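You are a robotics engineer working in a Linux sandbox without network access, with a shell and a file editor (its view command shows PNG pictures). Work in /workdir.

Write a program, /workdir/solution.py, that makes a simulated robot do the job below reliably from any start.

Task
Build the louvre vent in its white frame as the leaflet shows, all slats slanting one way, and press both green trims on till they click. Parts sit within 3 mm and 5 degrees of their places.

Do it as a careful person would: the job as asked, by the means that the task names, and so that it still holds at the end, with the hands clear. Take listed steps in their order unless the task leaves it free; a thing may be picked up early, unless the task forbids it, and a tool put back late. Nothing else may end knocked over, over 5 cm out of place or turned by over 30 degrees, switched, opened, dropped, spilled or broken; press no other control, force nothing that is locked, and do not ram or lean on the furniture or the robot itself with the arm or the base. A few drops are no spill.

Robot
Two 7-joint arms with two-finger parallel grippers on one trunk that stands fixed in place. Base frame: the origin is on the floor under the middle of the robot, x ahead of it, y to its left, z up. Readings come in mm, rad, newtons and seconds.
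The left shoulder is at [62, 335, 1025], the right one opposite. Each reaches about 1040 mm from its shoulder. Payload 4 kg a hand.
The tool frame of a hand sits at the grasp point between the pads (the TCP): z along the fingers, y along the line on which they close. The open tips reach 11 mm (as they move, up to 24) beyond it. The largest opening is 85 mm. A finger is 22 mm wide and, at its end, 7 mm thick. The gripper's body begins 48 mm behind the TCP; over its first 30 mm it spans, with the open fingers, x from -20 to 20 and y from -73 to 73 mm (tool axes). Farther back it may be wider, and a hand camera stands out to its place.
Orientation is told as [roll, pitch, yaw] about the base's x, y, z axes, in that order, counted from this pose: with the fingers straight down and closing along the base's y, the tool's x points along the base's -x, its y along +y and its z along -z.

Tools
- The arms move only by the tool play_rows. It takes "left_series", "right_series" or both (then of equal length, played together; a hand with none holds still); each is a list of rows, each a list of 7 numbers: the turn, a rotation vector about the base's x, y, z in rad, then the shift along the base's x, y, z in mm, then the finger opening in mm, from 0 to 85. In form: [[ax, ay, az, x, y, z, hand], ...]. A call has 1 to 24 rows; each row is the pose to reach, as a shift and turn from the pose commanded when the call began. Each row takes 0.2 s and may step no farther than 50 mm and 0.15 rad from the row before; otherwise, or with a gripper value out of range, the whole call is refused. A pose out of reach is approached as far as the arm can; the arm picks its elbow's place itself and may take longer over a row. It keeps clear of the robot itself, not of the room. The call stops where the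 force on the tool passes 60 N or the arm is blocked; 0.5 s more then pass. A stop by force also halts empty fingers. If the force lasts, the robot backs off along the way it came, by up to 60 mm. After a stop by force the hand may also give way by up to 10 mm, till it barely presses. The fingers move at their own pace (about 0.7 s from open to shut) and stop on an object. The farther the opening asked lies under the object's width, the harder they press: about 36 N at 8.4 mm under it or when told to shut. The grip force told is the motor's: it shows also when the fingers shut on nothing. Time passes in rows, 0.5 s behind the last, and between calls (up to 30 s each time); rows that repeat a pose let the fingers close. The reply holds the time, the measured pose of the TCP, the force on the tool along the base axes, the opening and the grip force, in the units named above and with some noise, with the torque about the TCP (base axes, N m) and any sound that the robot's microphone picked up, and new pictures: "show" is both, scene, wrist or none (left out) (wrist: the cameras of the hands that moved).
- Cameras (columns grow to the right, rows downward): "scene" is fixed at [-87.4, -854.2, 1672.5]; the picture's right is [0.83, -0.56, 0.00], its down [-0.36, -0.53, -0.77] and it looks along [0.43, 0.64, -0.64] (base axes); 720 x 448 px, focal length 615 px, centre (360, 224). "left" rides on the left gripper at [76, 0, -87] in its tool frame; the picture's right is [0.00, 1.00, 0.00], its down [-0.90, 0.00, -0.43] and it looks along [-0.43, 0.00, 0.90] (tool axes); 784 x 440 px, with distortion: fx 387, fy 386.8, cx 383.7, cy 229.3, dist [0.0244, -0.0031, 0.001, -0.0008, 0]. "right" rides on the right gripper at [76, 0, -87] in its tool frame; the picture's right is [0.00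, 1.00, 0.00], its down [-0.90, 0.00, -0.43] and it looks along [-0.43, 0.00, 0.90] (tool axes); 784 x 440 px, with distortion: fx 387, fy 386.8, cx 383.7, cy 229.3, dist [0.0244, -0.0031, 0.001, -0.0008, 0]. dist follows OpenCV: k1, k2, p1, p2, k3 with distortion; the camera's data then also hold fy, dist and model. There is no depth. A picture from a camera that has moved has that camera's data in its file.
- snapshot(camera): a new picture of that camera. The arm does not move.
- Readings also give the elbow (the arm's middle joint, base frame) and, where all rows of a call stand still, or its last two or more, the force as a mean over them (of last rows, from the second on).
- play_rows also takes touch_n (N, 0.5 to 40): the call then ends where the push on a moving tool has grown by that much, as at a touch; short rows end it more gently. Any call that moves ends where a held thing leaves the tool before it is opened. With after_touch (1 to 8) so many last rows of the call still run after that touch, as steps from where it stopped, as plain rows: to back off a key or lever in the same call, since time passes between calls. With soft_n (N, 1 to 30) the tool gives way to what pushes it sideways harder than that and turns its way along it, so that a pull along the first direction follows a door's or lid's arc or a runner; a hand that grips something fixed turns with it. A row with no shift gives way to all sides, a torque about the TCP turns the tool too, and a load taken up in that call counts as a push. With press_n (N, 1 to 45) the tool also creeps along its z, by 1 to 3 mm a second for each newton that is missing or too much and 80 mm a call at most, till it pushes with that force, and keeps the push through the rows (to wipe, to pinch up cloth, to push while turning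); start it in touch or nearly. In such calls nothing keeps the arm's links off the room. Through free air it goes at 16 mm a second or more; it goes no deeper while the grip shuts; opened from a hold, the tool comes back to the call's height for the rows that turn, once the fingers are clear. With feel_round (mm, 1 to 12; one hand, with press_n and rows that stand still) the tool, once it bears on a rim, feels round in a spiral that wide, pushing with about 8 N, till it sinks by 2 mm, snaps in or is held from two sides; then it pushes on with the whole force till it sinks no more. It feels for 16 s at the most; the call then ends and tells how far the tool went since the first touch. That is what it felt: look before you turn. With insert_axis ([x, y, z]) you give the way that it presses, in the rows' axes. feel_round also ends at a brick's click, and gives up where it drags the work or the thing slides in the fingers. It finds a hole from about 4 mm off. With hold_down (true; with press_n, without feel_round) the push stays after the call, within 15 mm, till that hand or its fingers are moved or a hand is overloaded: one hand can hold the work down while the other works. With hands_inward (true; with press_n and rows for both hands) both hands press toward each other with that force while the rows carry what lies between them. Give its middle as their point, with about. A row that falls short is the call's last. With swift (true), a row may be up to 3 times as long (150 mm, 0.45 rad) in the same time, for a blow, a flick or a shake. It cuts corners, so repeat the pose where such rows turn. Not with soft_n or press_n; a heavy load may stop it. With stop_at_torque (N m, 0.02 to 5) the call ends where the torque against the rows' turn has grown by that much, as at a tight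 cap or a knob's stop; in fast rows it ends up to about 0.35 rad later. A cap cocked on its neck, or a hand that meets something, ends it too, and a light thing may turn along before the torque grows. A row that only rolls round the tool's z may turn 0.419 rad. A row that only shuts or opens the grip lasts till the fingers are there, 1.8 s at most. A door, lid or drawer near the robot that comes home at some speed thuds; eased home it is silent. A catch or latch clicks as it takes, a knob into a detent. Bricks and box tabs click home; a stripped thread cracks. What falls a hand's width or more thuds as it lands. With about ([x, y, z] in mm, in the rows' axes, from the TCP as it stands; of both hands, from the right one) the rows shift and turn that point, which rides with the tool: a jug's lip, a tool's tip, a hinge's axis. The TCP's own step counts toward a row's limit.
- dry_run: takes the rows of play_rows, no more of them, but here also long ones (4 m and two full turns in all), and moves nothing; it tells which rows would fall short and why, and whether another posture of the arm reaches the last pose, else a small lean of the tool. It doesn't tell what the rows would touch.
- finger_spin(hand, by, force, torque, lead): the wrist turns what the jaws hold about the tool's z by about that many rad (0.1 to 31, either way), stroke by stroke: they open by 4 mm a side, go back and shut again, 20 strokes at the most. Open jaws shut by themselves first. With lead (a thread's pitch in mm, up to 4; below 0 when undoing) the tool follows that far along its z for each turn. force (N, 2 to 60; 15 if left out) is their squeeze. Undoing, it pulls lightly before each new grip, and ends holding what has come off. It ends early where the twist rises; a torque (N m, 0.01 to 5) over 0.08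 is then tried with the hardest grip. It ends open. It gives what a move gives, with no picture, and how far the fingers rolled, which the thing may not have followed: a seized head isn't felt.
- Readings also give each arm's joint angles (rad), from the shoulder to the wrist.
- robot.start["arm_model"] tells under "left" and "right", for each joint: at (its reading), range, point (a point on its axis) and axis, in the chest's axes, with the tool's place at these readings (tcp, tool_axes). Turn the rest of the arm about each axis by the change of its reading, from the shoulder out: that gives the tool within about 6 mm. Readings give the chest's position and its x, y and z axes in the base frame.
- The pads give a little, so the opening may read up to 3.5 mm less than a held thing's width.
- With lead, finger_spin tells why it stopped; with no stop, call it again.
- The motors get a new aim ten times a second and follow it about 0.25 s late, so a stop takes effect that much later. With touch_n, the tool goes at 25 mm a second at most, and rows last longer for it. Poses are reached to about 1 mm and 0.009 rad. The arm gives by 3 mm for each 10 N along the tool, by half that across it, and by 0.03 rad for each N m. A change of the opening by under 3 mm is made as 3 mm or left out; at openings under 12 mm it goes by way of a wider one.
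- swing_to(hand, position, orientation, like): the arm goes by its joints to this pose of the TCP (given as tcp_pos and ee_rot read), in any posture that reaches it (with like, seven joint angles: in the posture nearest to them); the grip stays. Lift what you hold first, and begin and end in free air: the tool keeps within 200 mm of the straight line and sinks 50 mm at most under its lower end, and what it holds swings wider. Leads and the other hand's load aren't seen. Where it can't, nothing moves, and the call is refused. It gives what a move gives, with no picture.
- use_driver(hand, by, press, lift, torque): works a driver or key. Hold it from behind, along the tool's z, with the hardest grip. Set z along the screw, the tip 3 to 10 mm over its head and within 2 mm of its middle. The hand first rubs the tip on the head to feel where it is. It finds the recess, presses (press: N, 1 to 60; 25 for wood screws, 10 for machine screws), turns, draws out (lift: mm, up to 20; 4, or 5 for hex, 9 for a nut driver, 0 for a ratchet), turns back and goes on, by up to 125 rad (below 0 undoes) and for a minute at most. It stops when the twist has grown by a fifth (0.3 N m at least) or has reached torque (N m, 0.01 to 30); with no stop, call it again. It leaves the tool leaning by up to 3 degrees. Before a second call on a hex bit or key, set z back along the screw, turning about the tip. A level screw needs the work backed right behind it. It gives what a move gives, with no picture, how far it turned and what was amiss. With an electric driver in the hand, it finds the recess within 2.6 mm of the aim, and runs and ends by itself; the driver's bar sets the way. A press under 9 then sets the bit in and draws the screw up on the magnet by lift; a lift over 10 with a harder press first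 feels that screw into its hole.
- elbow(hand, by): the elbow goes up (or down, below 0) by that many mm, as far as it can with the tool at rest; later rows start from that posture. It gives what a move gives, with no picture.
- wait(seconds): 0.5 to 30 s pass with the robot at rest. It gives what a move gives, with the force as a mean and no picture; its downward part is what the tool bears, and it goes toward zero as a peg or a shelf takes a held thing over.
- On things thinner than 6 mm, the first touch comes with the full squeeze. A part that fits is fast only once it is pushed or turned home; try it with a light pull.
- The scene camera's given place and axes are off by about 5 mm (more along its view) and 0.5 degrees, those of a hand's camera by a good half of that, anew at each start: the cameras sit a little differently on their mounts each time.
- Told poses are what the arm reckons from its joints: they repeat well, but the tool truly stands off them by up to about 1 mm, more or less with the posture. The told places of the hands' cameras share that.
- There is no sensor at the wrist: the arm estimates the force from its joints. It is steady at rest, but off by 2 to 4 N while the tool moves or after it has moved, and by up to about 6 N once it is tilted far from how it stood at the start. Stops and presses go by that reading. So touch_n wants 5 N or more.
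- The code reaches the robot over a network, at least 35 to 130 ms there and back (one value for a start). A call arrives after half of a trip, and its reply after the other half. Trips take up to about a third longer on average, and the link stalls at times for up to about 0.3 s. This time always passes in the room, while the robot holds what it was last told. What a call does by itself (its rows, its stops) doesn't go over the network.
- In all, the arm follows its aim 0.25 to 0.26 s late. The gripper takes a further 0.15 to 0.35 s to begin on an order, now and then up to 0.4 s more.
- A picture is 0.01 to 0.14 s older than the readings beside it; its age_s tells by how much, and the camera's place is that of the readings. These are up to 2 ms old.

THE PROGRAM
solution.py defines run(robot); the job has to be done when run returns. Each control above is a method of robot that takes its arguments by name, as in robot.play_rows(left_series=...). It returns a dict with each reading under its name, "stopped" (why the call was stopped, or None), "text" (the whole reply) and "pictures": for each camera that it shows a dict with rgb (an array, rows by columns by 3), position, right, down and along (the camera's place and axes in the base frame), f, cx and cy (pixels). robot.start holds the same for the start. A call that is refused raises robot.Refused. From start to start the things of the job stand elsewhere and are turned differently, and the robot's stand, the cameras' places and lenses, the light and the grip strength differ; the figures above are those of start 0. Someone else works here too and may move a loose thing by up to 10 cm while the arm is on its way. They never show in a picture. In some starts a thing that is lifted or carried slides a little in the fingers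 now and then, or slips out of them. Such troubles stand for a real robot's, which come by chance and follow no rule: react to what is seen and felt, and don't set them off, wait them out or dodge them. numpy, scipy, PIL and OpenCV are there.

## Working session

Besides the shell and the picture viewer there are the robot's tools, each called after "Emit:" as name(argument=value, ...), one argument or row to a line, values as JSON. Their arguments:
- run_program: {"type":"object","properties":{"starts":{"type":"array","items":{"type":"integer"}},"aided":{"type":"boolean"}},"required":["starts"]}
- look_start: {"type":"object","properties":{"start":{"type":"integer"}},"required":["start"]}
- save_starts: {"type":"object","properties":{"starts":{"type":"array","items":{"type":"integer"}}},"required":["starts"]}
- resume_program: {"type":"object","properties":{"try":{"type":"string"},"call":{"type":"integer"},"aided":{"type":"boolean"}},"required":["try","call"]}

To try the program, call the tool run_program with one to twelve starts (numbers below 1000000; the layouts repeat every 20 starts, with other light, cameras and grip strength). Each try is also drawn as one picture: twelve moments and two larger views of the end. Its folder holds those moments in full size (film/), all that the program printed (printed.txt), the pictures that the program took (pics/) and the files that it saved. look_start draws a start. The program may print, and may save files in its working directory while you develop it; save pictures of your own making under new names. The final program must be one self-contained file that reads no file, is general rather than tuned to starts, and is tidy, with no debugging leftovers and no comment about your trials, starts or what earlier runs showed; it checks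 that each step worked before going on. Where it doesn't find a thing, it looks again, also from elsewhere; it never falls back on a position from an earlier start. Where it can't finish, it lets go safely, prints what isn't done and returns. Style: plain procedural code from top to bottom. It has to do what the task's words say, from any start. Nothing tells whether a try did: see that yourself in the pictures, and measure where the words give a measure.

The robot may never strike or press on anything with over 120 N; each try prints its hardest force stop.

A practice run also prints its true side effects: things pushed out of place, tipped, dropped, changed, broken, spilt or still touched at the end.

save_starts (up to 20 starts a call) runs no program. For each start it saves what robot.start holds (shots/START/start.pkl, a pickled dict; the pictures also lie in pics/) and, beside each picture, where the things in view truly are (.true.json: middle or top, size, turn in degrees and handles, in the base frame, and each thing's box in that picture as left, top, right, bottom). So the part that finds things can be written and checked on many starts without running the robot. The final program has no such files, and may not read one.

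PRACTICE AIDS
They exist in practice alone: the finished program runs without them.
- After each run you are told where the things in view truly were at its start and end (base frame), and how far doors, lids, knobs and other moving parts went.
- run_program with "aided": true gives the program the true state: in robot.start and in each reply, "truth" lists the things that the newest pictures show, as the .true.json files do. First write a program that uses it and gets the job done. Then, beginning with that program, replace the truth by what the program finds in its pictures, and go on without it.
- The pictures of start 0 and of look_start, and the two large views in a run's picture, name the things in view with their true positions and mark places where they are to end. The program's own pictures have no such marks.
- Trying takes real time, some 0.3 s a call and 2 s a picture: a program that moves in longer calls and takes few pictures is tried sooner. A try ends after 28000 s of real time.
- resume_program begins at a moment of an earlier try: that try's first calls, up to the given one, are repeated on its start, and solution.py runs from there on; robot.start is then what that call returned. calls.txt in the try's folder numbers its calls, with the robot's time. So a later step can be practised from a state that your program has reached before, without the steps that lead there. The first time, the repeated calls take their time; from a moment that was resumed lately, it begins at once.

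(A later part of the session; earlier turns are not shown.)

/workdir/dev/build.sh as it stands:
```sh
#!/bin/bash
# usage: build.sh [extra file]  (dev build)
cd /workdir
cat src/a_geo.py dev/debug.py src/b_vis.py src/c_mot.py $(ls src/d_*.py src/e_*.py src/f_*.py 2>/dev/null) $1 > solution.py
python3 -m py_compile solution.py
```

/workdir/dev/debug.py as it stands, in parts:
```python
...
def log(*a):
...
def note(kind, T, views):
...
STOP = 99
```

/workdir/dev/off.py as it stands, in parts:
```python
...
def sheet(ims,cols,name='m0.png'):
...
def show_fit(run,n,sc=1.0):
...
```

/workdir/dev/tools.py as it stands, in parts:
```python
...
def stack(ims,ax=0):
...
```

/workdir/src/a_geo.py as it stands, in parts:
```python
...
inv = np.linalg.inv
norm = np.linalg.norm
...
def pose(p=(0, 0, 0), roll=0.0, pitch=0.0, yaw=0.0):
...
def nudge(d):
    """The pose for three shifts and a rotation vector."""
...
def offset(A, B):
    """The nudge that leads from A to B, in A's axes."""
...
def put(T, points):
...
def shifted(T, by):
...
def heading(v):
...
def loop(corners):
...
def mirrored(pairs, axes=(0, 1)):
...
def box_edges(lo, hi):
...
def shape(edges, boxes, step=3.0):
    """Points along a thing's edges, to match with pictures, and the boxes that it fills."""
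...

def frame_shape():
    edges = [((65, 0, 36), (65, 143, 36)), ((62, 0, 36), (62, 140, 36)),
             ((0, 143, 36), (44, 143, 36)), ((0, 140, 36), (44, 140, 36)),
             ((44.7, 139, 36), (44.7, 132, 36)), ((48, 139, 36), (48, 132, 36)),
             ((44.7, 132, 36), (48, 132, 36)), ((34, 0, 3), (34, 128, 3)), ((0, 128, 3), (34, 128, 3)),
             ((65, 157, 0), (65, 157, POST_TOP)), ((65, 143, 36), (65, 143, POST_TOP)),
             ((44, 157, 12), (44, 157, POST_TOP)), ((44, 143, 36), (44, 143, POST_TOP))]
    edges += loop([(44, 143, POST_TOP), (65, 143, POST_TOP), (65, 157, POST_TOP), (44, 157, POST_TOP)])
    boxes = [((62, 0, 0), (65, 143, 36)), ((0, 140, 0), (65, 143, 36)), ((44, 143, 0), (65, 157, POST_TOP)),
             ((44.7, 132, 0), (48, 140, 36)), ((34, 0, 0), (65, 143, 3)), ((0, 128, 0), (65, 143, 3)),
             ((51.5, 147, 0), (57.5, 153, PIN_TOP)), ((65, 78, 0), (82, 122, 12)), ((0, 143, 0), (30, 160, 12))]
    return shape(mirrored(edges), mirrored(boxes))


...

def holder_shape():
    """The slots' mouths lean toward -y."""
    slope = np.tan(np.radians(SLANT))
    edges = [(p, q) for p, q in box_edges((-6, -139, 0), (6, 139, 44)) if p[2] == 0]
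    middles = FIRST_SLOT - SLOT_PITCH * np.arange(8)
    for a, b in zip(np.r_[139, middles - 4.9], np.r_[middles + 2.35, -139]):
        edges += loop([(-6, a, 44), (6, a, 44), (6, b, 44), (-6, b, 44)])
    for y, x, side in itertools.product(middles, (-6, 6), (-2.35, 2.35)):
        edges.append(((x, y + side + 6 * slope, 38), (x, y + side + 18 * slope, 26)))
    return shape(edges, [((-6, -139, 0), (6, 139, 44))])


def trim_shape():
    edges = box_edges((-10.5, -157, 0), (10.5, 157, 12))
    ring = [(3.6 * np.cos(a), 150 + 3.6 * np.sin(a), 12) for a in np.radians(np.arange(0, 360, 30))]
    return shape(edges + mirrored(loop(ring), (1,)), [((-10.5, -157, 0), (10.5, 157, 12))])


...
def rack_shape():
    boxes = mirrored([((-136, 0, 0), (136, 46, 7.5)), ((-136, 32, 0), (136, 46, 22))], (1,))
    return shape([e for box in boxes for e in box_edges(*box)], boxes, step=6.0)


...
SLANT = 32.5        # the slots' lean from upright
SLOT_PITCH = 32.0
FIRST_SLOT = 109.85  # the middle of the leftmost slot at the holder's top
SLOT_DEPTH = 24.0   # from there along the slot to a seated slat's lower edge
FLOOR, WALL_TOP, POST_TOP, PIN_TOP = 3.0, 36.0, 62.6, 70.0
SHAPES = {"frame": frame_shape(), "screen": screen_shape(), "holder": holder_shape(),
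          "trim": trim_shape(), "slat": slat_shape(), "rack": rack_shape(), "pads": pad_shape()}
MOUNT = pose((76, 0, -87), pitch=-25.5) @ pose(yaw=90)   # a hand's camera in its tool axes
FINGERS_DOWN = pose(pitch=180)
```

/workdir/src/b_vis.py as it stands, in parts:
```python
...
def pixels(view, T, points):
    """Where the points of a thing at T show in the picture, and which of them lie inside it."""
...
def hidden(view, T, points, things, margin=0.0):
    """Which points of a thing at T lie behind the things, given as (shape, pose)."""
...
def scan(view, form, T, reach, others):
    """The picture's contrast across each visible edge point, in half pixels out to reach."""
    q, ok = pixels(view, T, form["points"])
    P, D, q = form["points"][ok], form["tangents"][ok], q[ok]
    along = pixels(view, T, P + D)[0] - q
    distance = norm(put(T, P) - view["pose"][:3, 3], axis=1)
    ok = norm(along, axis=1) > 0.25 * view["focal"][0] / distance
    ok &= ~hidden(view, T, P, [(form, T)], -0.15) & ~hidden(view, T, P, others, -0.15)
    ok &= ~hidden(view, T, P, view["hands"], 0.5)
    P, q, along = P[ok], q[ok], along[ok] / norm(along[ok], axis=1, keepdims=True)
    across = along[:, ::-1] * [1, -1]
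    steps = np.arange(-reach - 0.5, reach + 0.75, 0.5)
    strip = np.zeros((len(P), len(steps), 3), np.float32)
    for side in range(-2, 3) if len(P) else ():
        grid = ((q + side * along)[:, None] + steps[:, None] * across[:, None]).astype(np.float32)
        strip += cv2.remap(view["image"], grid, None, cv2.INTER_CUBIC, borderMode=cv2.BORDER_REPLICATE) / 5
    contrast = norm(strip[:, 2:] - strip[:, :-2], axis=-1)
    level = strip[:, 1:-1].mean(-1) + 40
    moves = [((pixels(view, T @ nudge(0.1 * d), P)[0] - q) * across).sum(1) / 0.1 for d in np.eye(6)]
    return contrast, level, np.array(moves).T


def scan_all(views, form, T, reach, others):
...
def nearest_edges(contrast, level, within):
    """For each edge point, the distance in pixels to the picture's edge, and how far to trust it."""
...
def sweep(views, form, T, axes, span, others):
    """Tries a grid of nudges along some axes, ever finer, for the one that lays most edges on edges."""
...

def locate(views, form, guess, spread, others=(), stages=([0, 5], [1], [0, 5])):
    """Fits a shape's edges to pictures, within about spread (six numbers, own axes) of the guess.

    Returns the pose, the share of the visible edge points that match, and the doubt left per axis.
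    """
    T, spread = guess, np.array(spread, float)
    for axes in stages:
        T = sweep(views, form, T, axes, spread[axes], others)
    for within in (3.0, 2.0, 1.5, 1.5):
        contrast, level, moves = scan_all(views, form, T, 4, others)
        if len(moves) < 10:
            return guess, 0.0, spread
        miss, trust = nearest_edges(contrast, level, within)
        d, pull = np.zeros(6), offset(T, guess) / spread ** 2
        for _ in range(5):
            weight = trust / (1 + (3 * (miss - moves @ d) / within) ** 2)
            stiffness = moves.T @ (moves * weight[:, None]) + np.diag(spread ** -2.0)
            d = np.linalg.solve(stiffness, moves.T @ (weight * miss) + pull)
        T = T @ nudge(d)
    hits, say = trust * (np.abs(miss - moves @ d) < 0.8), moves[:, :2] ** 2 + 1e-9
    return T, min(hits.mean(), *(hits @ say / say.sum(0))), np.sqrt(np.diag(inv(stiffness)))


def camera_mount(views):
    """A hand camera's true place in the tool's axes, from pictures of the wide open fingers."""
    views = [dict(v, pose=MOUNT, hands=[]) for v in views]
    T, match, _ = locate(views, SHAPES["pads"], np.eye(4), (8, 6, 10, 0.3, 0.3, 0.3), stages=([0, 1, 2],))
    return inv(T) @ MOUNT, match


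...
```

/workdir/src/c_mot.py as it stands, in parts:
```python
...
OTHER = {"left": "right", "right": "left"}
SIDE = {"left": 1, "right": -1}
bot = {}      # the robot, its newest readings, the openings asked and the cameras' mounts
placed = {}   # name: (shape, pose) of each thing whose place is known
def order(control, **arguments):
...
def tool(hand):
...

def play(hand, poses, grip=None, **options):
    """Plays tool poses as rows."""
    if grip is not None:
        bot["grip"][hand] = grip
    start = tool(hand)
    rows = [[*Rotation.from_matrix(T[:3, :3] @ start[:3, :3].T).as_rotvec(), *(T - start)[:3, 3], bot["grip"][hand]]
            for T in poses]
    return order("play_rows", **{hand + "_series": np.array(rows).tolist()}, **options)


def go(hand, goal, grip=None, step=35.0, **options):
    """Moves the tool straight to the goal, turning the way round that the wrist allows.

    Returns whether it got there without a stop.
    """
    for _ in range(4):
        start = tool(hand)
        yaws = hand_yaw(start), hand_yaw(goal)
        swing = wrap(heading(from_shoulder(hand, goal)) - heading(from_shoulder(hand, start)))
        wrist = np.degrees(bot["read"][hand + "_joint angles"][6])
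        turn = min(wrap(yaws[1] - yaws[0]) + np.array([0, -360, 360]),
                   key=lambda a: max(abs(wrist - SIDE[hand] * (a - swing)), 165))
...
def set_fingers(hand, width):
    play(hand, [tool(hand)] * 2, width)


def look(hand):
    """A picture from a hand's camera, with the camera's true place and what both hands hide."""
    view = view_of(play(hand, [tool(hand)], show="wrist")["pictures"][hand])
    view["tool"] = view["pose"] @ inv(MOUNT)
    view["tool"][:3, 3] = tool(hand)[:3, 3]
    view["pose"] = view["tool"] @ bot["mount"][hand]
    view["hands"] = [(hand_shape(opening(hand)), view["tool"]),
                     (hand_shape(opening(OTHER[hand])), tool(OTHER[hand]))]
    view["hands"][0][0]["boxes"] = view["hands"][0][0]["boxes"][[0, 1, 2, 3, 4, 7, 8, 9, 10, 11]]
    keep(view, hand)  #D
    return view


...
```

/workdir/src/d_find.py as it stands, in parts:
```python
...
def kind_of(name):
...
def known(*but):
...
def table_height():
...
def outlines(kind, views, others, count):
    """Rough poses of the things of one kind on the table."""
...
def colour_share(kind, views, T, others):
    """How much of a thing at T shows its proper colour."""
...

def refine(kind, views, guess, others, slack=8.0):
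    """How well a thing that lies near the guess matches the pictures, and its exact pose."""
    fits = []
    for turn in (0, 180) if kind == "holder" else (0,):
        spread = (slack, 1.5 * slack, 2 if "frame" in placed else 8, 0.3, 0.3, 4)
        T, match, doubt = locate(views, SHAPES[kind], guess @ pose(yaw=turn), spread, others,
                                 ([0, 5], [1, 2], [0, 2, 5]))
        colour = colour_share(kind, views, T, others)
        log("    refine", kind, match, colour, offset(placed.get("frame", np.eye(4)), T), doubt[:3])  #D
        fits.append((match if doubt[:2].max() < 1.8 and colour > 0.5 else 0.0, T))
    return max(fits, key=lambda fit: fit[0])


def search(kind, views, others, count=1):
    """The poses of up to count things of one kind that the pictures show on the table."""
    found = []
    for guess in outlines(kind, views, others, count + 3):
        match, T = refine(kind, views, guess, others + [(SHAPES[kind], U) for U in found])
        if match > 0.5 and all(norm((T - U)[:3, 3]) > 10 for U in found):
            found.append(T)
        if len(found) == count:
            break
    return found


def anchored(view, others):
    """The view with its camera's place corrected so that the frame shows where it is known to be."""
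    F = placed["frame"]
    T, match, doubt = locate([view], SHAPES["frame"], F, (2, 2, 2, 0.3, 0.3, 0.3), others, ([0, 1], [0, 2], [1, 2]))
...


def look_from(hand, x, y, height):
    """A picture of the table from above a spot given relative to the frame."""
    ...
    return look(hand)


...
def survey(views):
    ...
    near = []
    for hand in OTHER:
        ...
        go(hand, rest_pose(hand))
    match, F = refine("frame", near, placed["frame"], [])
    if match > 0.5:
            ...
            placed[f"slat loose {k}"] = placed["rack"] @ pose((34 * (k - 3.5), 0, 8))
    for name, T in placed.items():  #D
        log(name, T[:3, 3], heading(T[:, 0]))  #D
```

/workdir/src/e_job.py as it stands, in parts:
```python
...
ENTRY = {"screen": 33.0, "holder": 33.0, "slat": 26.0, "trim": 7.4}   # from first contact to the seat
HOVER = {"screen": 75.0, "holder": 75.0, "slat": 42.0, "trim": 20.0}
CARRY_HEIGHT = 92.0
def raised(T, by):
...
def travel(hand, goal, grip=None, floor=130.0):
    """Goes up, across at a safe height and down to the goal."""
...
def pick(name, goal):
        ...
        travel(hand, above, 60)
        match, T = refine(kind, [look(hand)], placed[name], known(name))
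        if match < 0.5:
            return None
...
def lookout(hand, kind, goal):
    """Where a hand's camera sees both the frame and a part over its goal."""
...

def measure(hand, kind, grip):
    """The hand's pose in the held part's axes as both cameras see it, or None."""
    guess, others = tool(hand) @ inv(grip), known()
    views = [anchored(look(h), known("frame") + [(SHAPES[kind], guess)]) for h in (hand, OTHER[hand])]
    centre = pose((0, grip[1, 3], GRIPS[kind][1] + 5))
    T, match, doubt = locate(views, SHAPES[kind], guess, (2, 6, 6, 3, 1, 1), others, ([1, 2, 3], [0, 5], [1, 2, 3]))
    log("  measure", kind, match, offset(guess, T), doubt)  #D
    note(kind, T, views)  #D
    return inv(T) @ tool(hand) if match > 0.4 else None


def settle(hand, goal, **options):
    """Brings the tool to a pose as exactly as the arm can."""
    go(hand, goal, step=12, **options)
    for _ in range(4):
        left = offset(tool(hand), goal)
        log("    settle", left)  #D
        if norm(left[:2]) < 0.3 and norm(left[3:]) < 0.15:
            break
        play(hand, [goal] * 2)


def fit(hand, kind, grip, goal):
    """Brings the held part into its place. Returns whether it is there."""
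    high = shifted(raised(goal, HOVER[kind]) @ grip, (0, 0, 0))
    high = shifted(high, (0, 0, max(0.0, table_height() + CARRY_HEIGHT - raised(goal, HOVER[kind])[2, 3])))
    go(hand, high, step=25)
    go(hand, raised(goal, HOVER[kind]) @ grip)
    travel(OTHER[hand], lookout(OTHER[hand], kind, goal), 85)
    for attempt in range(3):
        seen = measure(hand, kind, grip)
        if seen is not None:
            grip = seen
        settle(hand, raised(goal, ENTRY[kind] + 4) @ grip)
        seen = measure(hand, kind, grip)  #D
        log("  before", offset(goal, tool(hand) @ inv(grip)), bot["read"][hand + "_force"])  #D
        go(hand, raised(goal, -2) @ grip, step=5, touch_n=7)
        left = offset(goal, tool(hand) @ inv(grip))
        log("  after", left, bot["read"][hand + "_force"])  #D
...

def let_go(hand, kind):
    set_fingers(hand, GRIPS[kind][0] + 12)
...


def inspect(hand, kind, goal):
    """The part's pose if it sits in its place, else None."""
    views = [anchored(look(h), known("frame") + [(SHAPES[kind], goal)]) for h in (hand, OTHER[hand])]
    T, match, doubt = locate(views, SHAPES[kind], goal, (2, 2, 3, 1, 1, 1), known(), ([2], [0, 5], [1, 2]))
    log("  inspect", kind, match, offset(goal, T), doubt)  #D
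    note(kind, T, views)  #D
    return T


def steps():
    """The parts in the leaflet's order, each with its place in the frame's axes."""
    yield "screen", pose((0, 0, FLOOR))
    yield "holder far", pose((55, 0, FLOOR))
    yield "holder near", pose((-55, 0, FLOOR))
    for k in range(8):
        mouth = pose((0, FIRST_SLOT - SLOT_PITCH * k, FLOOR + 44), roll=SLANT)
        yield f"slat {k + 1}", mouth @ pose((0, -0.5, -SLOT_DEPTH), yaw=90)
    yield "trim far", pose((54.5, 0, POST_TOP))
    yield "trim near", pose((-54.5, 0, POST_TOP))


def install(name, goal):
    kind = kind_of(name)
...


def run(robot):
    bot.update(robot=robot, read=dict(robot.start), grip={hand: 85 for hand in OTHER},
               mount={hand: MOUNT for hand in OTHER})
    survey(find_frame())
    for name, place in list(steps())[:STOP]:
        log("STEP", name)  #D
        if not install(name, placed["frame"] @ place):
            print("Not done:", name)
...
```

View /workdir/m0.png

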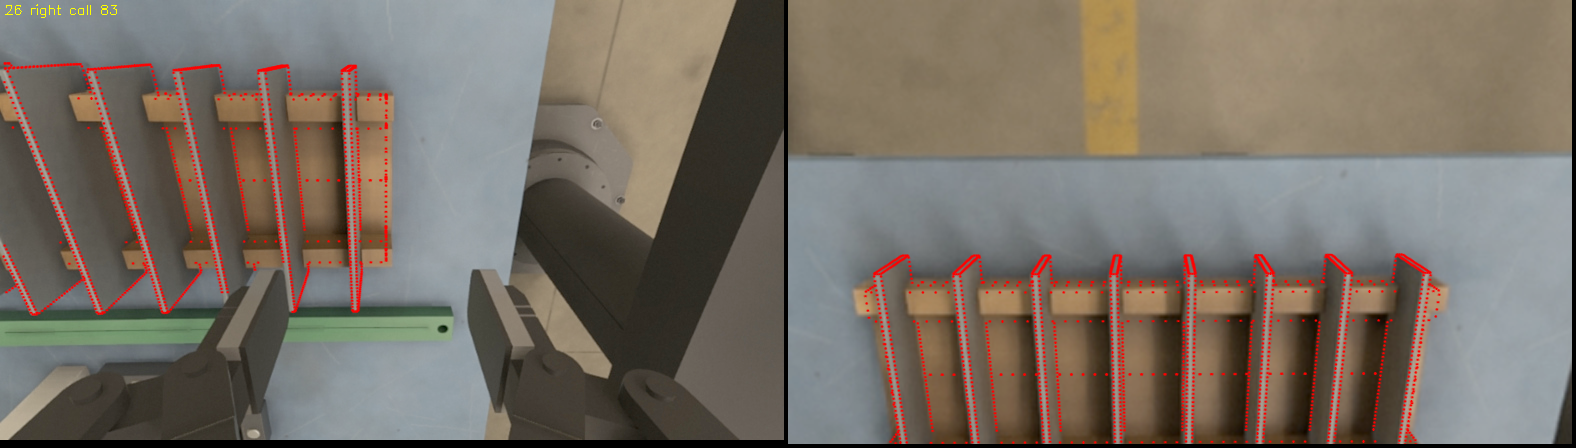

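```bash
cd /workdir && python3 - <<'E'
s=open('src/a_geo.py').read()
s=s.replace("[((-136, 0, 0), (136, 46, 7.5)), ((-136, 32, 0), (136, 46, 22))]","[((-139, 0, 0), (139, 45, 7.5)), ((-139, 34, 0), (139, 45, 22))]")
old=s[s.index("def holder_shape():"):s.index("def trim_shape():")]
new='''def holder_shape(telling=False):
    """The slots' mouths lean toward -y. With telling, only the edges that show which way round it is."""
    slope = np.tan(np.radians(SLANT))
    middles = FIRST_SLOT - SLOT_PITCH * np.arange(8)
    edges = [((x, y + side + 6 * slope, 38), (x, y + side + 18 * slope, 26))
             for y, x, side in itertools.product(middles, (-6, 6), (-2.35, 2.35))]
    edges += [(p, q) for p, q in box_edges((-6, -139, 0), (6, 139, 44)) if p[1] == q[1]]
    if not telling:
        edges += mirrored([((6, -139, 0), (6, 139, 0))], (0,))
        for a, b in zip(np.r_[139, middles - 4.9], np.r_[middles + 2.35, -139]):
            edges += [(p, q) for p, q in loop([(-6, a, 44), (6, a, 44), (6, b, 44), (-6, b, 44)])
                      if abs(p[1] + q[1]) < 278]
    return shape(edges, [((-6, -139, 0), (6, 139, 44))])


'''
s=s.replace(old,new)
s=s.replace('''"trim": trim_shape(), "slat"''','''"holder marks": holder_shape(True), "trim": trim_shape(), "slat"''')
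s=s.replace('''def frame_shape():''','''def merged(things, at):
    """Several things, given as (shape, pose), as one shape in the axes of a pose."""
    parts = [(form, inv(at) @ T) for form, T in things]
    return {"points": np.concatenate([put(T, form["points"]) for form, T in parts]),
            "tangents": np.concatenate([form["tangents"] @ T[:3, :3].T for form, T in parts]), "parts": parts}


def frame_shape():''')
open('src/a_geo.py','w').write(s)

s=open('src/b_vis.py').read()
s=s.replace('''    ok &= ~hidden(view, T, P, [(form, T)], -0.15) & ~hidden(view, T, P, others, -0.15)
    ok &= ~hidden(view, T, P, view["hands"], 0.5)''','''    itself = [(part, T @ at) for part, at in form.get("parts", [(form, np.eye(4))])]
    ok &= ~hidden(view, T, P, itself + list(others), -0.15) & ~hidden(view, T, P, view["hands"], 0.5)''')
old=s[s.index("def locate("):s.index("def camera_mount")]
new='''def doubt_of(*spreads):
    return np.diag(np.square(spreads, dtype=float))


def locate(views, form, guess, doubt, others=(), stages=()):
    """Fits a shape's edges to pictures, from a guess whose doubt is a covariance in its own axes.

    Returns the pose, the share of the visible edge points that match, and the doubt that is left.
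    """
    T = guess
    for axes in stages:
        T = sweep(views, form, T, axes, 2 * np.sqrt(np.diag(doubt))[axes], others)
    for within in (3.0, 2.0, 1.5, 1.5):
        contrast, level, moves = scan_all(views, form, T, 4, others)
        if len(moves) < 10:
            return guess, 0.0, doubt
        miss, trust = nearest_edges(contrast, level, within)
        d, pull = np.zeros(6), inv(doubt) @ offset(T, guess)
        for _ in range(5):
            weight = 0.3 * trust / (1 + (3 * (miss - moves @ d) / within) ** 2)
            stiffness = moves.T @ (moves * weight[:, None]) + inv(doubt)
            d = np.linalg.solve(stiffness, moves.T @ (weight * miss) + pull)
        T = T @ nudge(d)
    hits, say = trust * (np.abs(miss - moves @ d) < 0.8), moves[:, :2] ** 2 + 1e-3
    return T, min(hits.mean(), *(hits @ say / say.sum(0))), inv(stiffness)


'''
s=s.replace(old,new)
s=s.replace('''(8, 6, 10, 0.3, 0.3, 0.3), stages=([0, 1, 2],))''','''doubt_of(4, 3, 5, 0.3, 0.3, 0.3), (), [[0, 1, 2]])''')
open('src/b_vis.py','w').write(s)

s=open('src/c_mot.py').read()
old=s[s.index("def play("):s.index("def go(")]
new='''def play(hand, poses, grip=None, **options):
    """Plays tool poses as rows, and keeps track of the commanded pose that rows count from."""
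    if grip is not None:
        bot["grip"][hand] = grip
    start, aim = bot["aim"][hand], poses[-1]
    rows = [[*Rotation.from_matrix(T[:3, :3] @ start[:3, :3].T).as_rotvec(), *(T - start)[:3, 3], bot["grip"][hand]]
            for T in poses]
    reply = order("play_rows", **{hand + "_series": np.array(rows).tolist()}, **options)
    if reply["stopped"]:
        way = offset(start, aim)
        aim = start @ nudge(way * (offset(start, tool(hand)) @ way) / (way @ way + 1e-9))
    miss = offset(aim, tool(hand))
    if norm(miss[:3]) > 5 or norm(miss[3:]) > 2:
        aim = tool(hand)
    elif norm(offset(start, aim)) > 1 and not options:
        aim = aim @ nudge(0.25 * miss)
    bot["aim"][hand] = aim
    return reply


'''
s=s.replace(old,new)
s=s.replace('''        start = tool(hand)
        yaws''','''        start = bot["aim"][hand]
        yaws''')
s=s.replace("play(hand, [tool(hand)] * 2, width)",'play(hand, [bot["aim"][hand]] * 2, width)')
s=s.replace('play(hand, [tool(hand)], show="wrist")','play(hand, [bot["aim"][hand]], show="wrist")')
s=s.rstrip()+'\n    bot["aim"][hand] = tool(hand)\n'
s=s.replace("the robot, its newest readings, the openings asked and the cameras' mounts","the robot, its newest readings, the poses and openings asked, the cameras' mounts")
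open('src/c_mot.py','w').write(s)

s=open('src/d_find.py').read()
old=s[s.index("def refine("):s.index("def search(")]
new='''def refine(kind, views, guess, others, slack=4.0):
    """How well a thing that lies near the guess matches the pictures, and its exact pose."""
    fits = []
    for turn in (0, 180) if kind == "holder" else (0,):
        doubt = doubt_of(slack, 1.5 * slack, 1.2 if "frame" in placed else 4, 0.3, 0.3, 2)
        T, match, doubt = locate(views, SHAPES[kind], guess @ pose(yaw=turn), doubt, others,
                                 ([0, 5], [1, 2], [0, 2, 5]))
        colour = colour_share(kind, views, T, others)
        marks = locate(views, SHAPES["holder marks"], T, doubt / 100, others)[1] if kind == "holder" else 0
        log("    refine", kind, match, colour, marks, offset(placed.get("frame", np.eye(4)), T), np.sqrt(np.diag(doubt))[:3])  #D
        if np.diag(doubt)[:2].max() > 5 or colour < 0.5:
            match = 0.0
        fits.append((match + marks, match, T))
    return max(fits, key=lambda fit: fit[0])[1:]


'''
s=s.replace(old,new)
old=s[s.index("def anchored("):s.index("def look_from(")]
new='''def anchored(view, at, others=()):
    """Corrects a camera's place so that the frame and the holders in it show where they are known
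    to be. Returns the view and the doubt that is left, in the axes of a pose nearby."""
    fixed = [name for name in ("frame", "holder far", "holder near") if name in placed]
    form = merged([(SHAPES[kind_of(name)], placed[name]) for name in fixed], at)
    prior = doubt_of(0.8, 0.8, 0.8, 0.2, 0.2, 0.2)
    T, match, doubt = locate([view], form, at, prior, known(*fixed) + list(others), ([0, 1], [0, 2], [1, 2]))
    log("    anchor", view.get("id"), match, offset(at, T), np.sqrt(np.diag(doubt)))  #D
    return (dict(view, pose=at @ inv(T) @ view["pose"]), doubt) if match > 0.6 else (view, prior)


'''
s=s.replace(old,new)
old=s[s.index('''    match, F = refine("frame", near'''):s.index("    for name, T in placed.items():  #D")]
new='''    fits = [refine("frame", [view], placed["frame"], []) for view in near]
    seen = [offset(placed["frame"], T) for match, T in fits if match > 0.5]
    if seen:
        F = placed["frame"] @ nudge(np.mean(seen, axis=0))
        placed["frame"] = pose(F[:3, 3], yaw=heading(F[:, 0]))
    views = [anchored(view, placed["frame"])[0] for view in views[:2] + near]
    for kind, count in (("screen", 1), ("trim", 2), ("holder", 2)):
        for k, T in enumerate(search(kind, views, known(), count)):
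            placed[f"{kind} loose {k}"] = T
    row = [(SHAPES["slat"], pose((34 * (k - 3.5), 0, 8))) for k in range(8)]
    for guess in outlines("rack", views, known(), 1):
        guess = guess @ pose(yaw=90 if guess[1, 0] < 0 else -90)
        T, match, _ = locate(views, merged(row, np.eye(4)), guess, doubt_of(22, 6, 1, 0.3, 0.3, 2),
                             known() + [(SHAPES["rack"], guess)], ([0, 5], [1], [0, 5]))
        log("rack", match, offset(guess, T))  #D
        if match > 0.4:
            placed["rack"] = T
            placed.update({f"slat loose {k}": T @ at for k, (_, at) in enumerate(row)})
'''
s=s.replace(old,new)
open('src/d_find.py','w').write(s)

s=open('src/e_job.py').read()
old=s[s.index("def measure("):s.index("def let_go(")]
new='''def measure(hand, kind, grip):
    """Where the held part is, by the hand's own camera and then by the other hand's."""
    form, guess = SHAPES[kind], tool(hand) @ inv(grip)
    own, other = look(hand), look(OTHER[hand])
    T, held, doubt = locate([own], form, guess, doubt_of(0.7, 3, 3, 1.5, 0.7, 0.5), known(), ([1, 2, 3], [0, 4, 5]))
    log("  own", kind, held, offset(guess, T), np.sqrt(np.diag(doubt)))  #D
    fixed, more = anchored(own, T, [(form, T)])
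    T = fixed["pose"] @ inv(own["pose"]) @ T
    other = anchored(other, T, [(form, T)])[0]
    doubt += more + doubt_of(0.2, 0.2, 0.2, 0.1, 0.1, 0.1)
    T, seen, doubt = locate([other], form, T, doubt, known(), ([1, 3], [0, 5]))
    log("  other", kind, seen, offset(guess, T), np.sqrt(np.diag(doubt)))  #D
    note(kind, T, [fixed, other])  #D
    return inv(T) @ tool(hand) if max(held, seen) > 0.4 else None


def fit(hand, kind, grip, goal):
    """Brings the held part into its place. Returns whether it is there."""
    hover = raised(goal, HOVER[kind])
    go(hand, shifted(hover @ grip, (0, 0, max(0.0, table_height() + CARRY_HEIGHT - hover[2, 3]))), step=25)
    go(hand, hover @ grip)
    travel(OTHER[hand], lookout(OTHER[hand], kind, goal), 85)
    for attempt in range(3):
        seen = measure(hand, kind, grip)
        if seen is not None:
            grip = seen
        go(hand, raised(goal, ENTRY[kind] + 4) @ grip, step=12)
        log("  before", offset(goal, tool(hand) @ inv(grip)), bot["read"][hand + "_force"])  #D
        go(hand, raised(goal, -2) @ grip, step=5, touch_n=7)
        left = offset(goal, tool(hand) @ inv(grip))
        log("  after", left, bot["read"][hand + "_force"])  #D
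        if left[2] < (6 if kind == "trim" else 2.5):
            return True
        go(hand, hover @ grip, step=12)
    return False


'''
s=s.replace(old,new)
old=s[s.index("def inspect("):s.index("def steps(")]
new='''def inspect(hand, kind, goal):
    """The part's pose if it sits in its place, else None."""
    views = [anchored(look(h), goal, [(SHAPES[kind], goal)])[0] for h in (hand, OTHER[hand])]
    T, match, doubt = locate(views, SHAPES[kind], goal, doubt_of(1, 1, 1.5, 0.5, 0.5, 0.5), known(),
                             ([2], [0, 5], [1, 2]))
    log("  inspect", kind, match, offset(goal, T), np.sqrt(np.diag(doubt)))  #D
    note(kind, T, views)  #D
    return T


def slat_place(k):
    """Where a slat sits in slot k of both holders, as they stand."""
    seat = pose((0, FIRST_SLOT - SLOT_PITCH * k, 44), roll=SLANT) @ pose((0, -0.5, -SLOT_DEPTH), yaw=90)
    far, near = (placed[name][:3, 3] + placed[name][:3, :3] @ seat[:3, 3] for name in ("holder far", "holder near"))
    T = pose((far + near) / 2, yaw=heading(far - near))
    T[:3, :3] = T[:3, :3] @ seat[:3, :3]
    T[:3, 3] -= T[:3, 1] * ((T - placed["frame"])[:3, 3] @ placed["frame"][:3, 0]) * np.sign(T[0, 1])
    return T


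'''
s=s.replace(old,new)
old=s[s.index("def steps("):s.index("def install(")]
new='''def steps():
    """The parts in the leaflet's order, each with its place."""
    F = placed["frame"]
    yield "screen", F @ pose((0, 0, FLOOR))
    yield "holder far", F @ pose((55, 0, FLOOR))
    yield "holder near", F @ pose((-55, 0, FLOOR))
    for k in range(8):
        yield f"slat {k + 1}", slat_place(k)
    yield "trim far", F @ pose((54.5, 0, POST_TOP))
    yield "trim near", F @ pose((-54.5, 0, POST_TOP))


'''
s=s.replace(old,new)
s=s.replace('''    for name, place in list(steps())[:STOP]:''','''    for name, place in itertools.islice(steps(), STOP):''').replace('''install(name, placed["frame"] @ place)''','install(name, place)')
s=s.replace("mount={hand: MOUNT for hand in OTHER})","mount={hand: MOUNT for hand in OTHER}, aim={})")
s=s.replace('''        match, T = refine(kind, [look(hand)], placed[name], known(name))
''','''        match, T = refine(kind, [look(hand)], placed[name], known(name))
''')
open('src/e_job.py','w').write(s)
E
dev/build.sh
```

```text
(no output)
```

Emit:
run_program(
  starts=[0],
)

```text
start 0: the program ran to its end; ended at 121 s after 60 calls; force stops 0; side effects: none; picture: runs/009_start0/film.png
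truly, at the start (base frame, mm): insect screen middle [484.0, 321.0, 749.0], turned 13.0 degrees; slat holder middle [345.0, 2.0, 762.0], turned -86.0 degrees; slat holder middle [421.0, 49.0, 762.0], turned -94.0 degrees; louvre slat middle [399.0, -282.0, 769.0], turned 0.0 degrees; louvre slat middle [433.0, -282.0, 769.0], turned 0.0 degrees; louvre slat middle [467.0, -282.0, 769.0], turned 0.0 degrees; louvre slat middle [501.0, -282.0, 769.0], turned 0.0 degrees; louvre slat middle [535.0, -282.0, 769.0], turned 0.0 degrees; louvre slat middle [569.0, -282.0, 769.0], turned 0.0 degrees; louvre slat middle [603.0, -282.0, 769.0], turned 0.0 degrees; louvre slat middle [637.0, -282.0, 769.0], turned 0.0 degrees; cover trim middle [518.0, 222.0, 746.0], turned 0.0 degrees; cover trim middle [493.0, -177.0, 746.0], turned 0.0 degrees; louvre frame middle [558.0, 20.0, 775.0], turned -90.0 degrees; louvre leaflet middle [843.0, 24.0, 873.0], turned -80.0 degrees
truly, at the end (base frame, mm): insect screen middle [558.0, 20.0, 752.0], turned 90.0 degrees; slat holder middle [345.0, 2.0, 762.0], turned -86.0 degrees; slat holder middle [613.0, 14.0, 795.0], turned -90.0 degrees; louvre slat middle [399.0, -282.0, 769.0], turned 0.0 degrees; louvre slat middle [433.0, -282.0, 769.0], turned 0.0 degrees; louvre slat middle [467.0, -282.0, 769.0], turned 0.0 degrees; louvre slat middle [501.0, -282.0, 769.0], turned 0.0 degrees; louvre slat middle [535.0, -282.0, 769.0], turned 0.0 degrees; louvre slat middle [569.0, -282.0, 769.0], turned 0.0 degrees; louvre slat middle [603.0, -282.0, 769.0], turned 0.0 degrees; louvre slat middle [637.0, -282.0, 769.0], turned 0.0 degrees; cover trim middle [518.0, 222.0, 746.0], turned 0.0 degrees; cover trim middle [493.0, -177.0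, 746.0], turned 0.0 degrees
Not done: holder far
```

```bash
cd /workdir; grep -v "loose . \[" runs/009_start0/log.txt | cut -c1-150 | head -130
```

```text
[3 18] mount left [ 2.54  2.14 -1.31  0.    0.13  0.24] 0.86
[4 19] mount right [ 1.67  2.37 -0.61  0.01  0.18  0.13] 0.88
[4 19]     refine frame 0.86 0.98 0 [558.62  20.56 739.14   0.09  -0.05  -0.2 ] [0.12 0.62 0.22]
[10 31]     refine frame 0.99 0.98 0 [-0.14  0.16  1.24  0.06 -0.02  0.28] [0.13 0.17 0.31]
[10 31]     refine frame 0.97 0.96 0 [-0.42 -0.88  0.97 -0.15 -0.09  0.28] [0.13 0.17 0.3 ]
[10 31]     anchor 1 0.89 [ 0.77  0.58 -0.24 -0.06 -0.01 -0.04] [0.2  0.54 0.57 0.17 0.17 0.1 ]
[10 31]     anchor 2 0.93 [-0.38 -0.34 -0.42  0.05 -0.02 -0.  ] [0.19 0.5  0.54 0.16 0.16 0.09]
[10 31]     anchor 3 0.99 [ 0.12  0.48  0.19  0.12 -0.03 -0.01] [0.12 0.16 0.29 0.09 0.15 0.05]
[10 31]     anchor 4 0.97 [-0.18 -0.53 -0.06 -0.06 -0.08 -0.  ] [0.12 0.16 0.28 0.08 0.14 0.05]
[10 31]     refine screen 0.99 0.98 0 [-73.53 301.22   0.69  -0.11  -0.13 -77.48] [0.23 0.31 0.58]
[10 31]     refine trim 0.94 0.99 0 [-39.66 201.97  -0.01   0.02  -0.04 -90.  ] [0.1  0.21 0.16]
[10 31]     refine trim 0.88 0.99 0 [ -64.95 -197.38   -0.22    0.06   -0.11  -89.96] [0.09 0.21 0.16]
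[10 31]     refine holder 0.85 0.99 0.91 [-213.19  -17.69   -0.84    0.04   -0.2     3.66] [0.15 0.15 0.18]
[10 31]     refine holder 0.37 0.99 0.04 [-212.67  -24.24   -0.7     0.36    0.14 -176.37] [0.19 0.25 0.23]
[10 31]     refine holder 0.86 0.99 0.55 [-137.17   28.82   -0.4     0.02    0.03   -3.86] [0.11 0.13 0.14]
[10 31]     refine holder 0.64 0.99 0.06 [-137.61   22.17   -0.25    0.12   -0.08  176.14] [0.12 0.16 0.16]
[10 31] rack 0.61 [14.51 -4.21  0.4  -0.11 -0.09  0.07]
[10 31] frame [558.34  20.2  740.25] 0.08
[10 31] rack [ 518.85 -282.    740.64] 0.07
[10 31] STEP screen
[10 31]   plan screen loose 0 2.18 left yaw 192.60 -89.92 [ 0.   0.  29.3] clear 54.41
[13 46]     refine screen 0.73 0.97 0 [-73.3  301.09   0.54   0.03  -0.11 -77.48] [0.06 0.74 0.34]
[13 46]   near look screen loose 0 0.73 [ 0.18  0.2  -0.15  0.09  0.1   0.01]
[15 49]   at grip [ 0.17 -0.06  0.49  0.06 -0.25 -0.09]
[16 50]   gap 12.00 35.70 [0.3, -1.2, 3.6]
[17 52]   gap 12.00
[22 61]   own screen 1.00 [ 0.04 -0.   -2.03 -0.05  0.16  0.15] [0.07 3.   0.3  0.35 0.19 0.08]
[22 61]     anchor 6 1.00 [-0.23  0.    0.48  0.04  0.01  0.02] [0.23 0.8  0.16 0.15 0.19 0.08]
[22 61]     anchor 7 0.93 [-0.33 -0.59 -0.1   0.02 -0.05 -0.01] [0.14 0.21 0.28 0.12 0.14 0.04]
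[22 61]   other screen 0.79 [ 0.25  0.27 -2.5  -0.08  0.11  0.13] [0.1  0.65 0.28 0.25 0.21 0.07]
[23 63]   before [-0.2   0.02 36.44  0.12  0.16  0.17] [-0.6, 0.0, -0.1]
[24 65]   after [ 0.57 -0.05  0.64  0.01  0.05  0.17] [0.0, -0.6, 5.5]
[27 70]     anchor 8 1.00 [-0.17 -0.    0.46  0.05 -0.01 -0.  ] [0.07 0.8  0.14 0.14 0.2  0.08]
[28 70]     anchor 9 0.91 [-0.26 -0.55 -0.1   0.06 -0.05 -0.02] [0.12 0.26 0.28 0.1  0.15 0.06]
[28 70]   inspect screen 1.00 [ 0.56 -0.62 -0.02 -0.14  0.07  0.21] [0.06 0.36 0.24 0.14 0.21 0.05]
[28 70] STEP holder far
[28 70]   plan holder loose 1 2.17 left yaw 266.23 -89.92 [ 0.   0.  58.3] clear 41.04
[32 76]     refine holder 0.98 0.97 0.98 [-137.2    28.8    -0.03    0.02   -0.01   -3.81] [0.23 0.24 0.41]
[32 76]     refine holder 0.94 0.97 0.04 [-137.7    21.96   -0.02    0.03   -0.02  176.19] [0.24 0.25 0.4 ]
[32 76]   near look holder loose 1 0.98 [-0.04 -0.02  0.37 -0.   -0.04  0.05]
[34 80]   at grip [ 0.47 -0.82  0.72  0.13 -0.02 -0.04]
[35 81]   gap 12.00 36.00 [-1.1, -1.4, 1.9]
[36 83]   gap 12.00
[41 91]   own holder 0.58 [-0.11  1.2   1.19  1.94 -0.07 -0.19] [0.42 0.33 0.29 0.36 0.55 0.1 ]
[41 91]     anchor 11 0.95 [0.02 0.13 0.17 0.03 0.03 0.07] [0.2  0.66 0.37 0.14 0.17 0.09]
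[41 91]     anchor 12 0.87 [-0.3  -0.44 -0.49 -0.08 -0.06  0.  ] [0.16 0.23 0.33 0.07 0.13 0.05]
[41 91]   other holder 0.65 [ 0.43  1.16  0.66  0.95 -0.29  0.11] [0.2  0.56 0.34 0.26 0.27 0.09]
[42 93]   before [-0.52 -0.21 36.72  0.17  0.21 -0.15] [-0.1, 0.0, 0.5]
[43 95]    reply play_rows {'stopped': "stopped in row 8 (left hand): TOUCH"}
[43 95]   after [ 0.5   0.02 17.02 -0.4   0.1  -0.09] [-0.1, -0.4, 1.6]
[46 98]   own holder 0.41 [-0.1   1.87  4.51 -2.58 -0.06 -0.16] [0.43 0.39 0.29 0.48 0.55 0.12]
[46 98]     anchor 13 1.00 [ 0.13 -0.1   0.26  0.04 -0.    0.01] [0.21 0.71 0.39 0.14 0.17 0.09]
[46 98]     anchor 14 0.88 [-0.36 -0.38 -0.45 -0.09 -0.06 -0.01] [0.16 0.24 0.31 0.07 0.13 0.05]
[46 98]   other holder 0.31 [-0.51  1.54  4.02 -2.85  0.26  0.03] [0.26 0.73 0.39 0.28 0.31 0.11]
[47 101]   before [ 0.26  0.02 38.35 -0.51 -0.04  0.11] [-0.5, 0.1, 3.9]
[48 102]    reply play_rows {'stopped': "stopped in row 4 (left hand): TOUCH"}
[48 102]   after [ 0.57 -0.13 34.45 -0.57 -0.27  0.05] [-0.3, 1.0, 3.3]
[51 105]   own holder 0.37 [-0.09 -1.72 -0.92 -1.38 -0.07 -0.65] [0.42 0.5  0.35 0.64 0.56 0.11]
[51 105]     anchor 15 1.00 [ 0.02 -0.05  0.14  0.01  0.    0.03] [0.22 0.69 0.41 0.15 0.17 0.1 ]
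[51 105]     anchor 16 0.89 [-0.36 -0.56 -0.47 -0.09 -0.05 -0.03] [0.16 0.25 0.33 0.07 0.14 0.05]
[51 105]   other holder 0.13 [ 0.53 -1.9  -1.03 -1.74 -0.07 -0.48] [0.3  0.72 0.38 0.32 0.4  0.13]
[52 107]   before [ 0.16  0.31 36.21  0.24 -0.16  0.11] [1.2, 1.2, -0.3]
[53 109]    reply play_rows {'stopped': "stopped in row 4 (left hand): TOUCH"}
[53 109]   after [ 0.57  0.14 34.18 -0.16 -0.27 -0.01] [-2.1, 2.5, 2.8]
[57 114]     anchor 17 0.74 [-0.02 -0.08  0.49  0.1  -0.   -0.13] [0.12 0.45 0.37 0.15 0.16 0.06]
[58 115]     anchor 18 0.76 [-0.3  -0.72 -0.6  -0.06 -0.06 -0.06] [0.13 0.28 0.3  0.07 0.13 0.04]
[58 115]   inspect holder 0.31 [-0.24 -2.3   1.44  0.33 -0.2   0.39] [0.26 0.22 0.39 0.24 0.38 0.06]
```

```bash
cd /workdir && cat > t.py <<'E'
from dev.off import *
ims=show_fit('009',11,1.5)+show_fit('009',13,1.5)
sheet([i[:,380:800] for i in ims],4)
E
python3 t.py
```

```text
(no output)
```

View /workdir/m0.png

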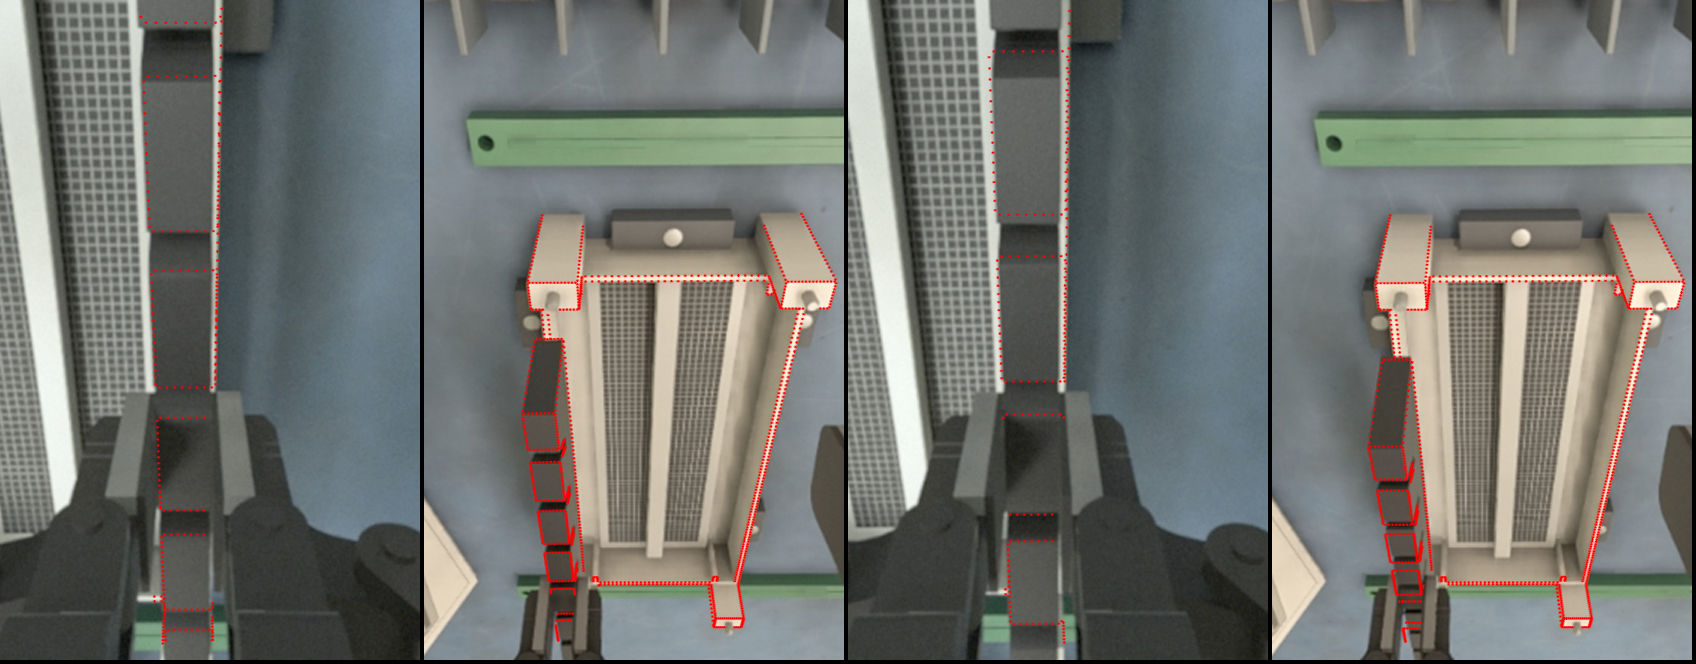

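```bash
cd /workdir && cat > t.py <<'E'
from dev.off import *
def ortho(v,T,xr,yr,z,s=8):
    X,Y=np.meshgrid(np.arange(*xr,1/s),np.arange(*yr,1/s),indexing='ij')
    q,_=pixels(v,T,np.stack([X,Y,X*0+z],-1)); q=q.astype(np.float32)
    im=cv2.remap(np.ascontiguousarray(v['rgb'][:,:,::-1]),q,None,cv2.INTER_CUBIC)
    im=(255*np.clip(im/160.,0,1)**0.8).astype(np.uint8)
    m=FIRST_SLOT-32*np.arange(8)
    for y in np.r_[m-4.9,m+2.35,139,-139]:
        c=int((y-yr[0])*s); cv2.line(im,(c,0),(c,25),(0,0,255),1);cv2.line(im,(c,im.shape[0]-25),(c,im.shape[0]),(0,0,255),1)
    for x in (-6,6):
        r=int((x-xr[0])*s)
        for c in range(0,im.shape[1],60): cv2.line(im,(c,r),(c+12,r),(0,0,255),1)
    return im
ims=[]
for run,n,T in (('009',10,None),('009',11,pose((0,0,58.3+0.72))@pose(yaw=270)@FINGERS_DOWN),('007',19,None),('007',20,pose((0,0,58.3-.15))@pose(yaw=90)@FINGERS_DOWN)):
    v=V(run,n)
    if T is None:
        g=pose((421.1,48.8,740.2),yaw=-3.75) if run=='009' else pose((345.3,2.3,740.3),yaw=3.8)
        T,m,d=locate([v],SHAPES['holder'],g,doubt_of(1,1,1,.3,.3,.5),[],([0,5],[1,2])); print(m,offset(g,T))
    else: T=v['tool']@inv(T)
    ims.append(ortho(v,T,(-10,10),(-100,100),44))
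sheet(ims,1)
E
python3 t.py
```

```text
0.9854048802634546 [ 0.02  0.02  0.06  0.03 -0.04  0.03]
0.9428115620528683 [-0.25 -0.    0.05 -0.02 -0.02  0.  ]
```

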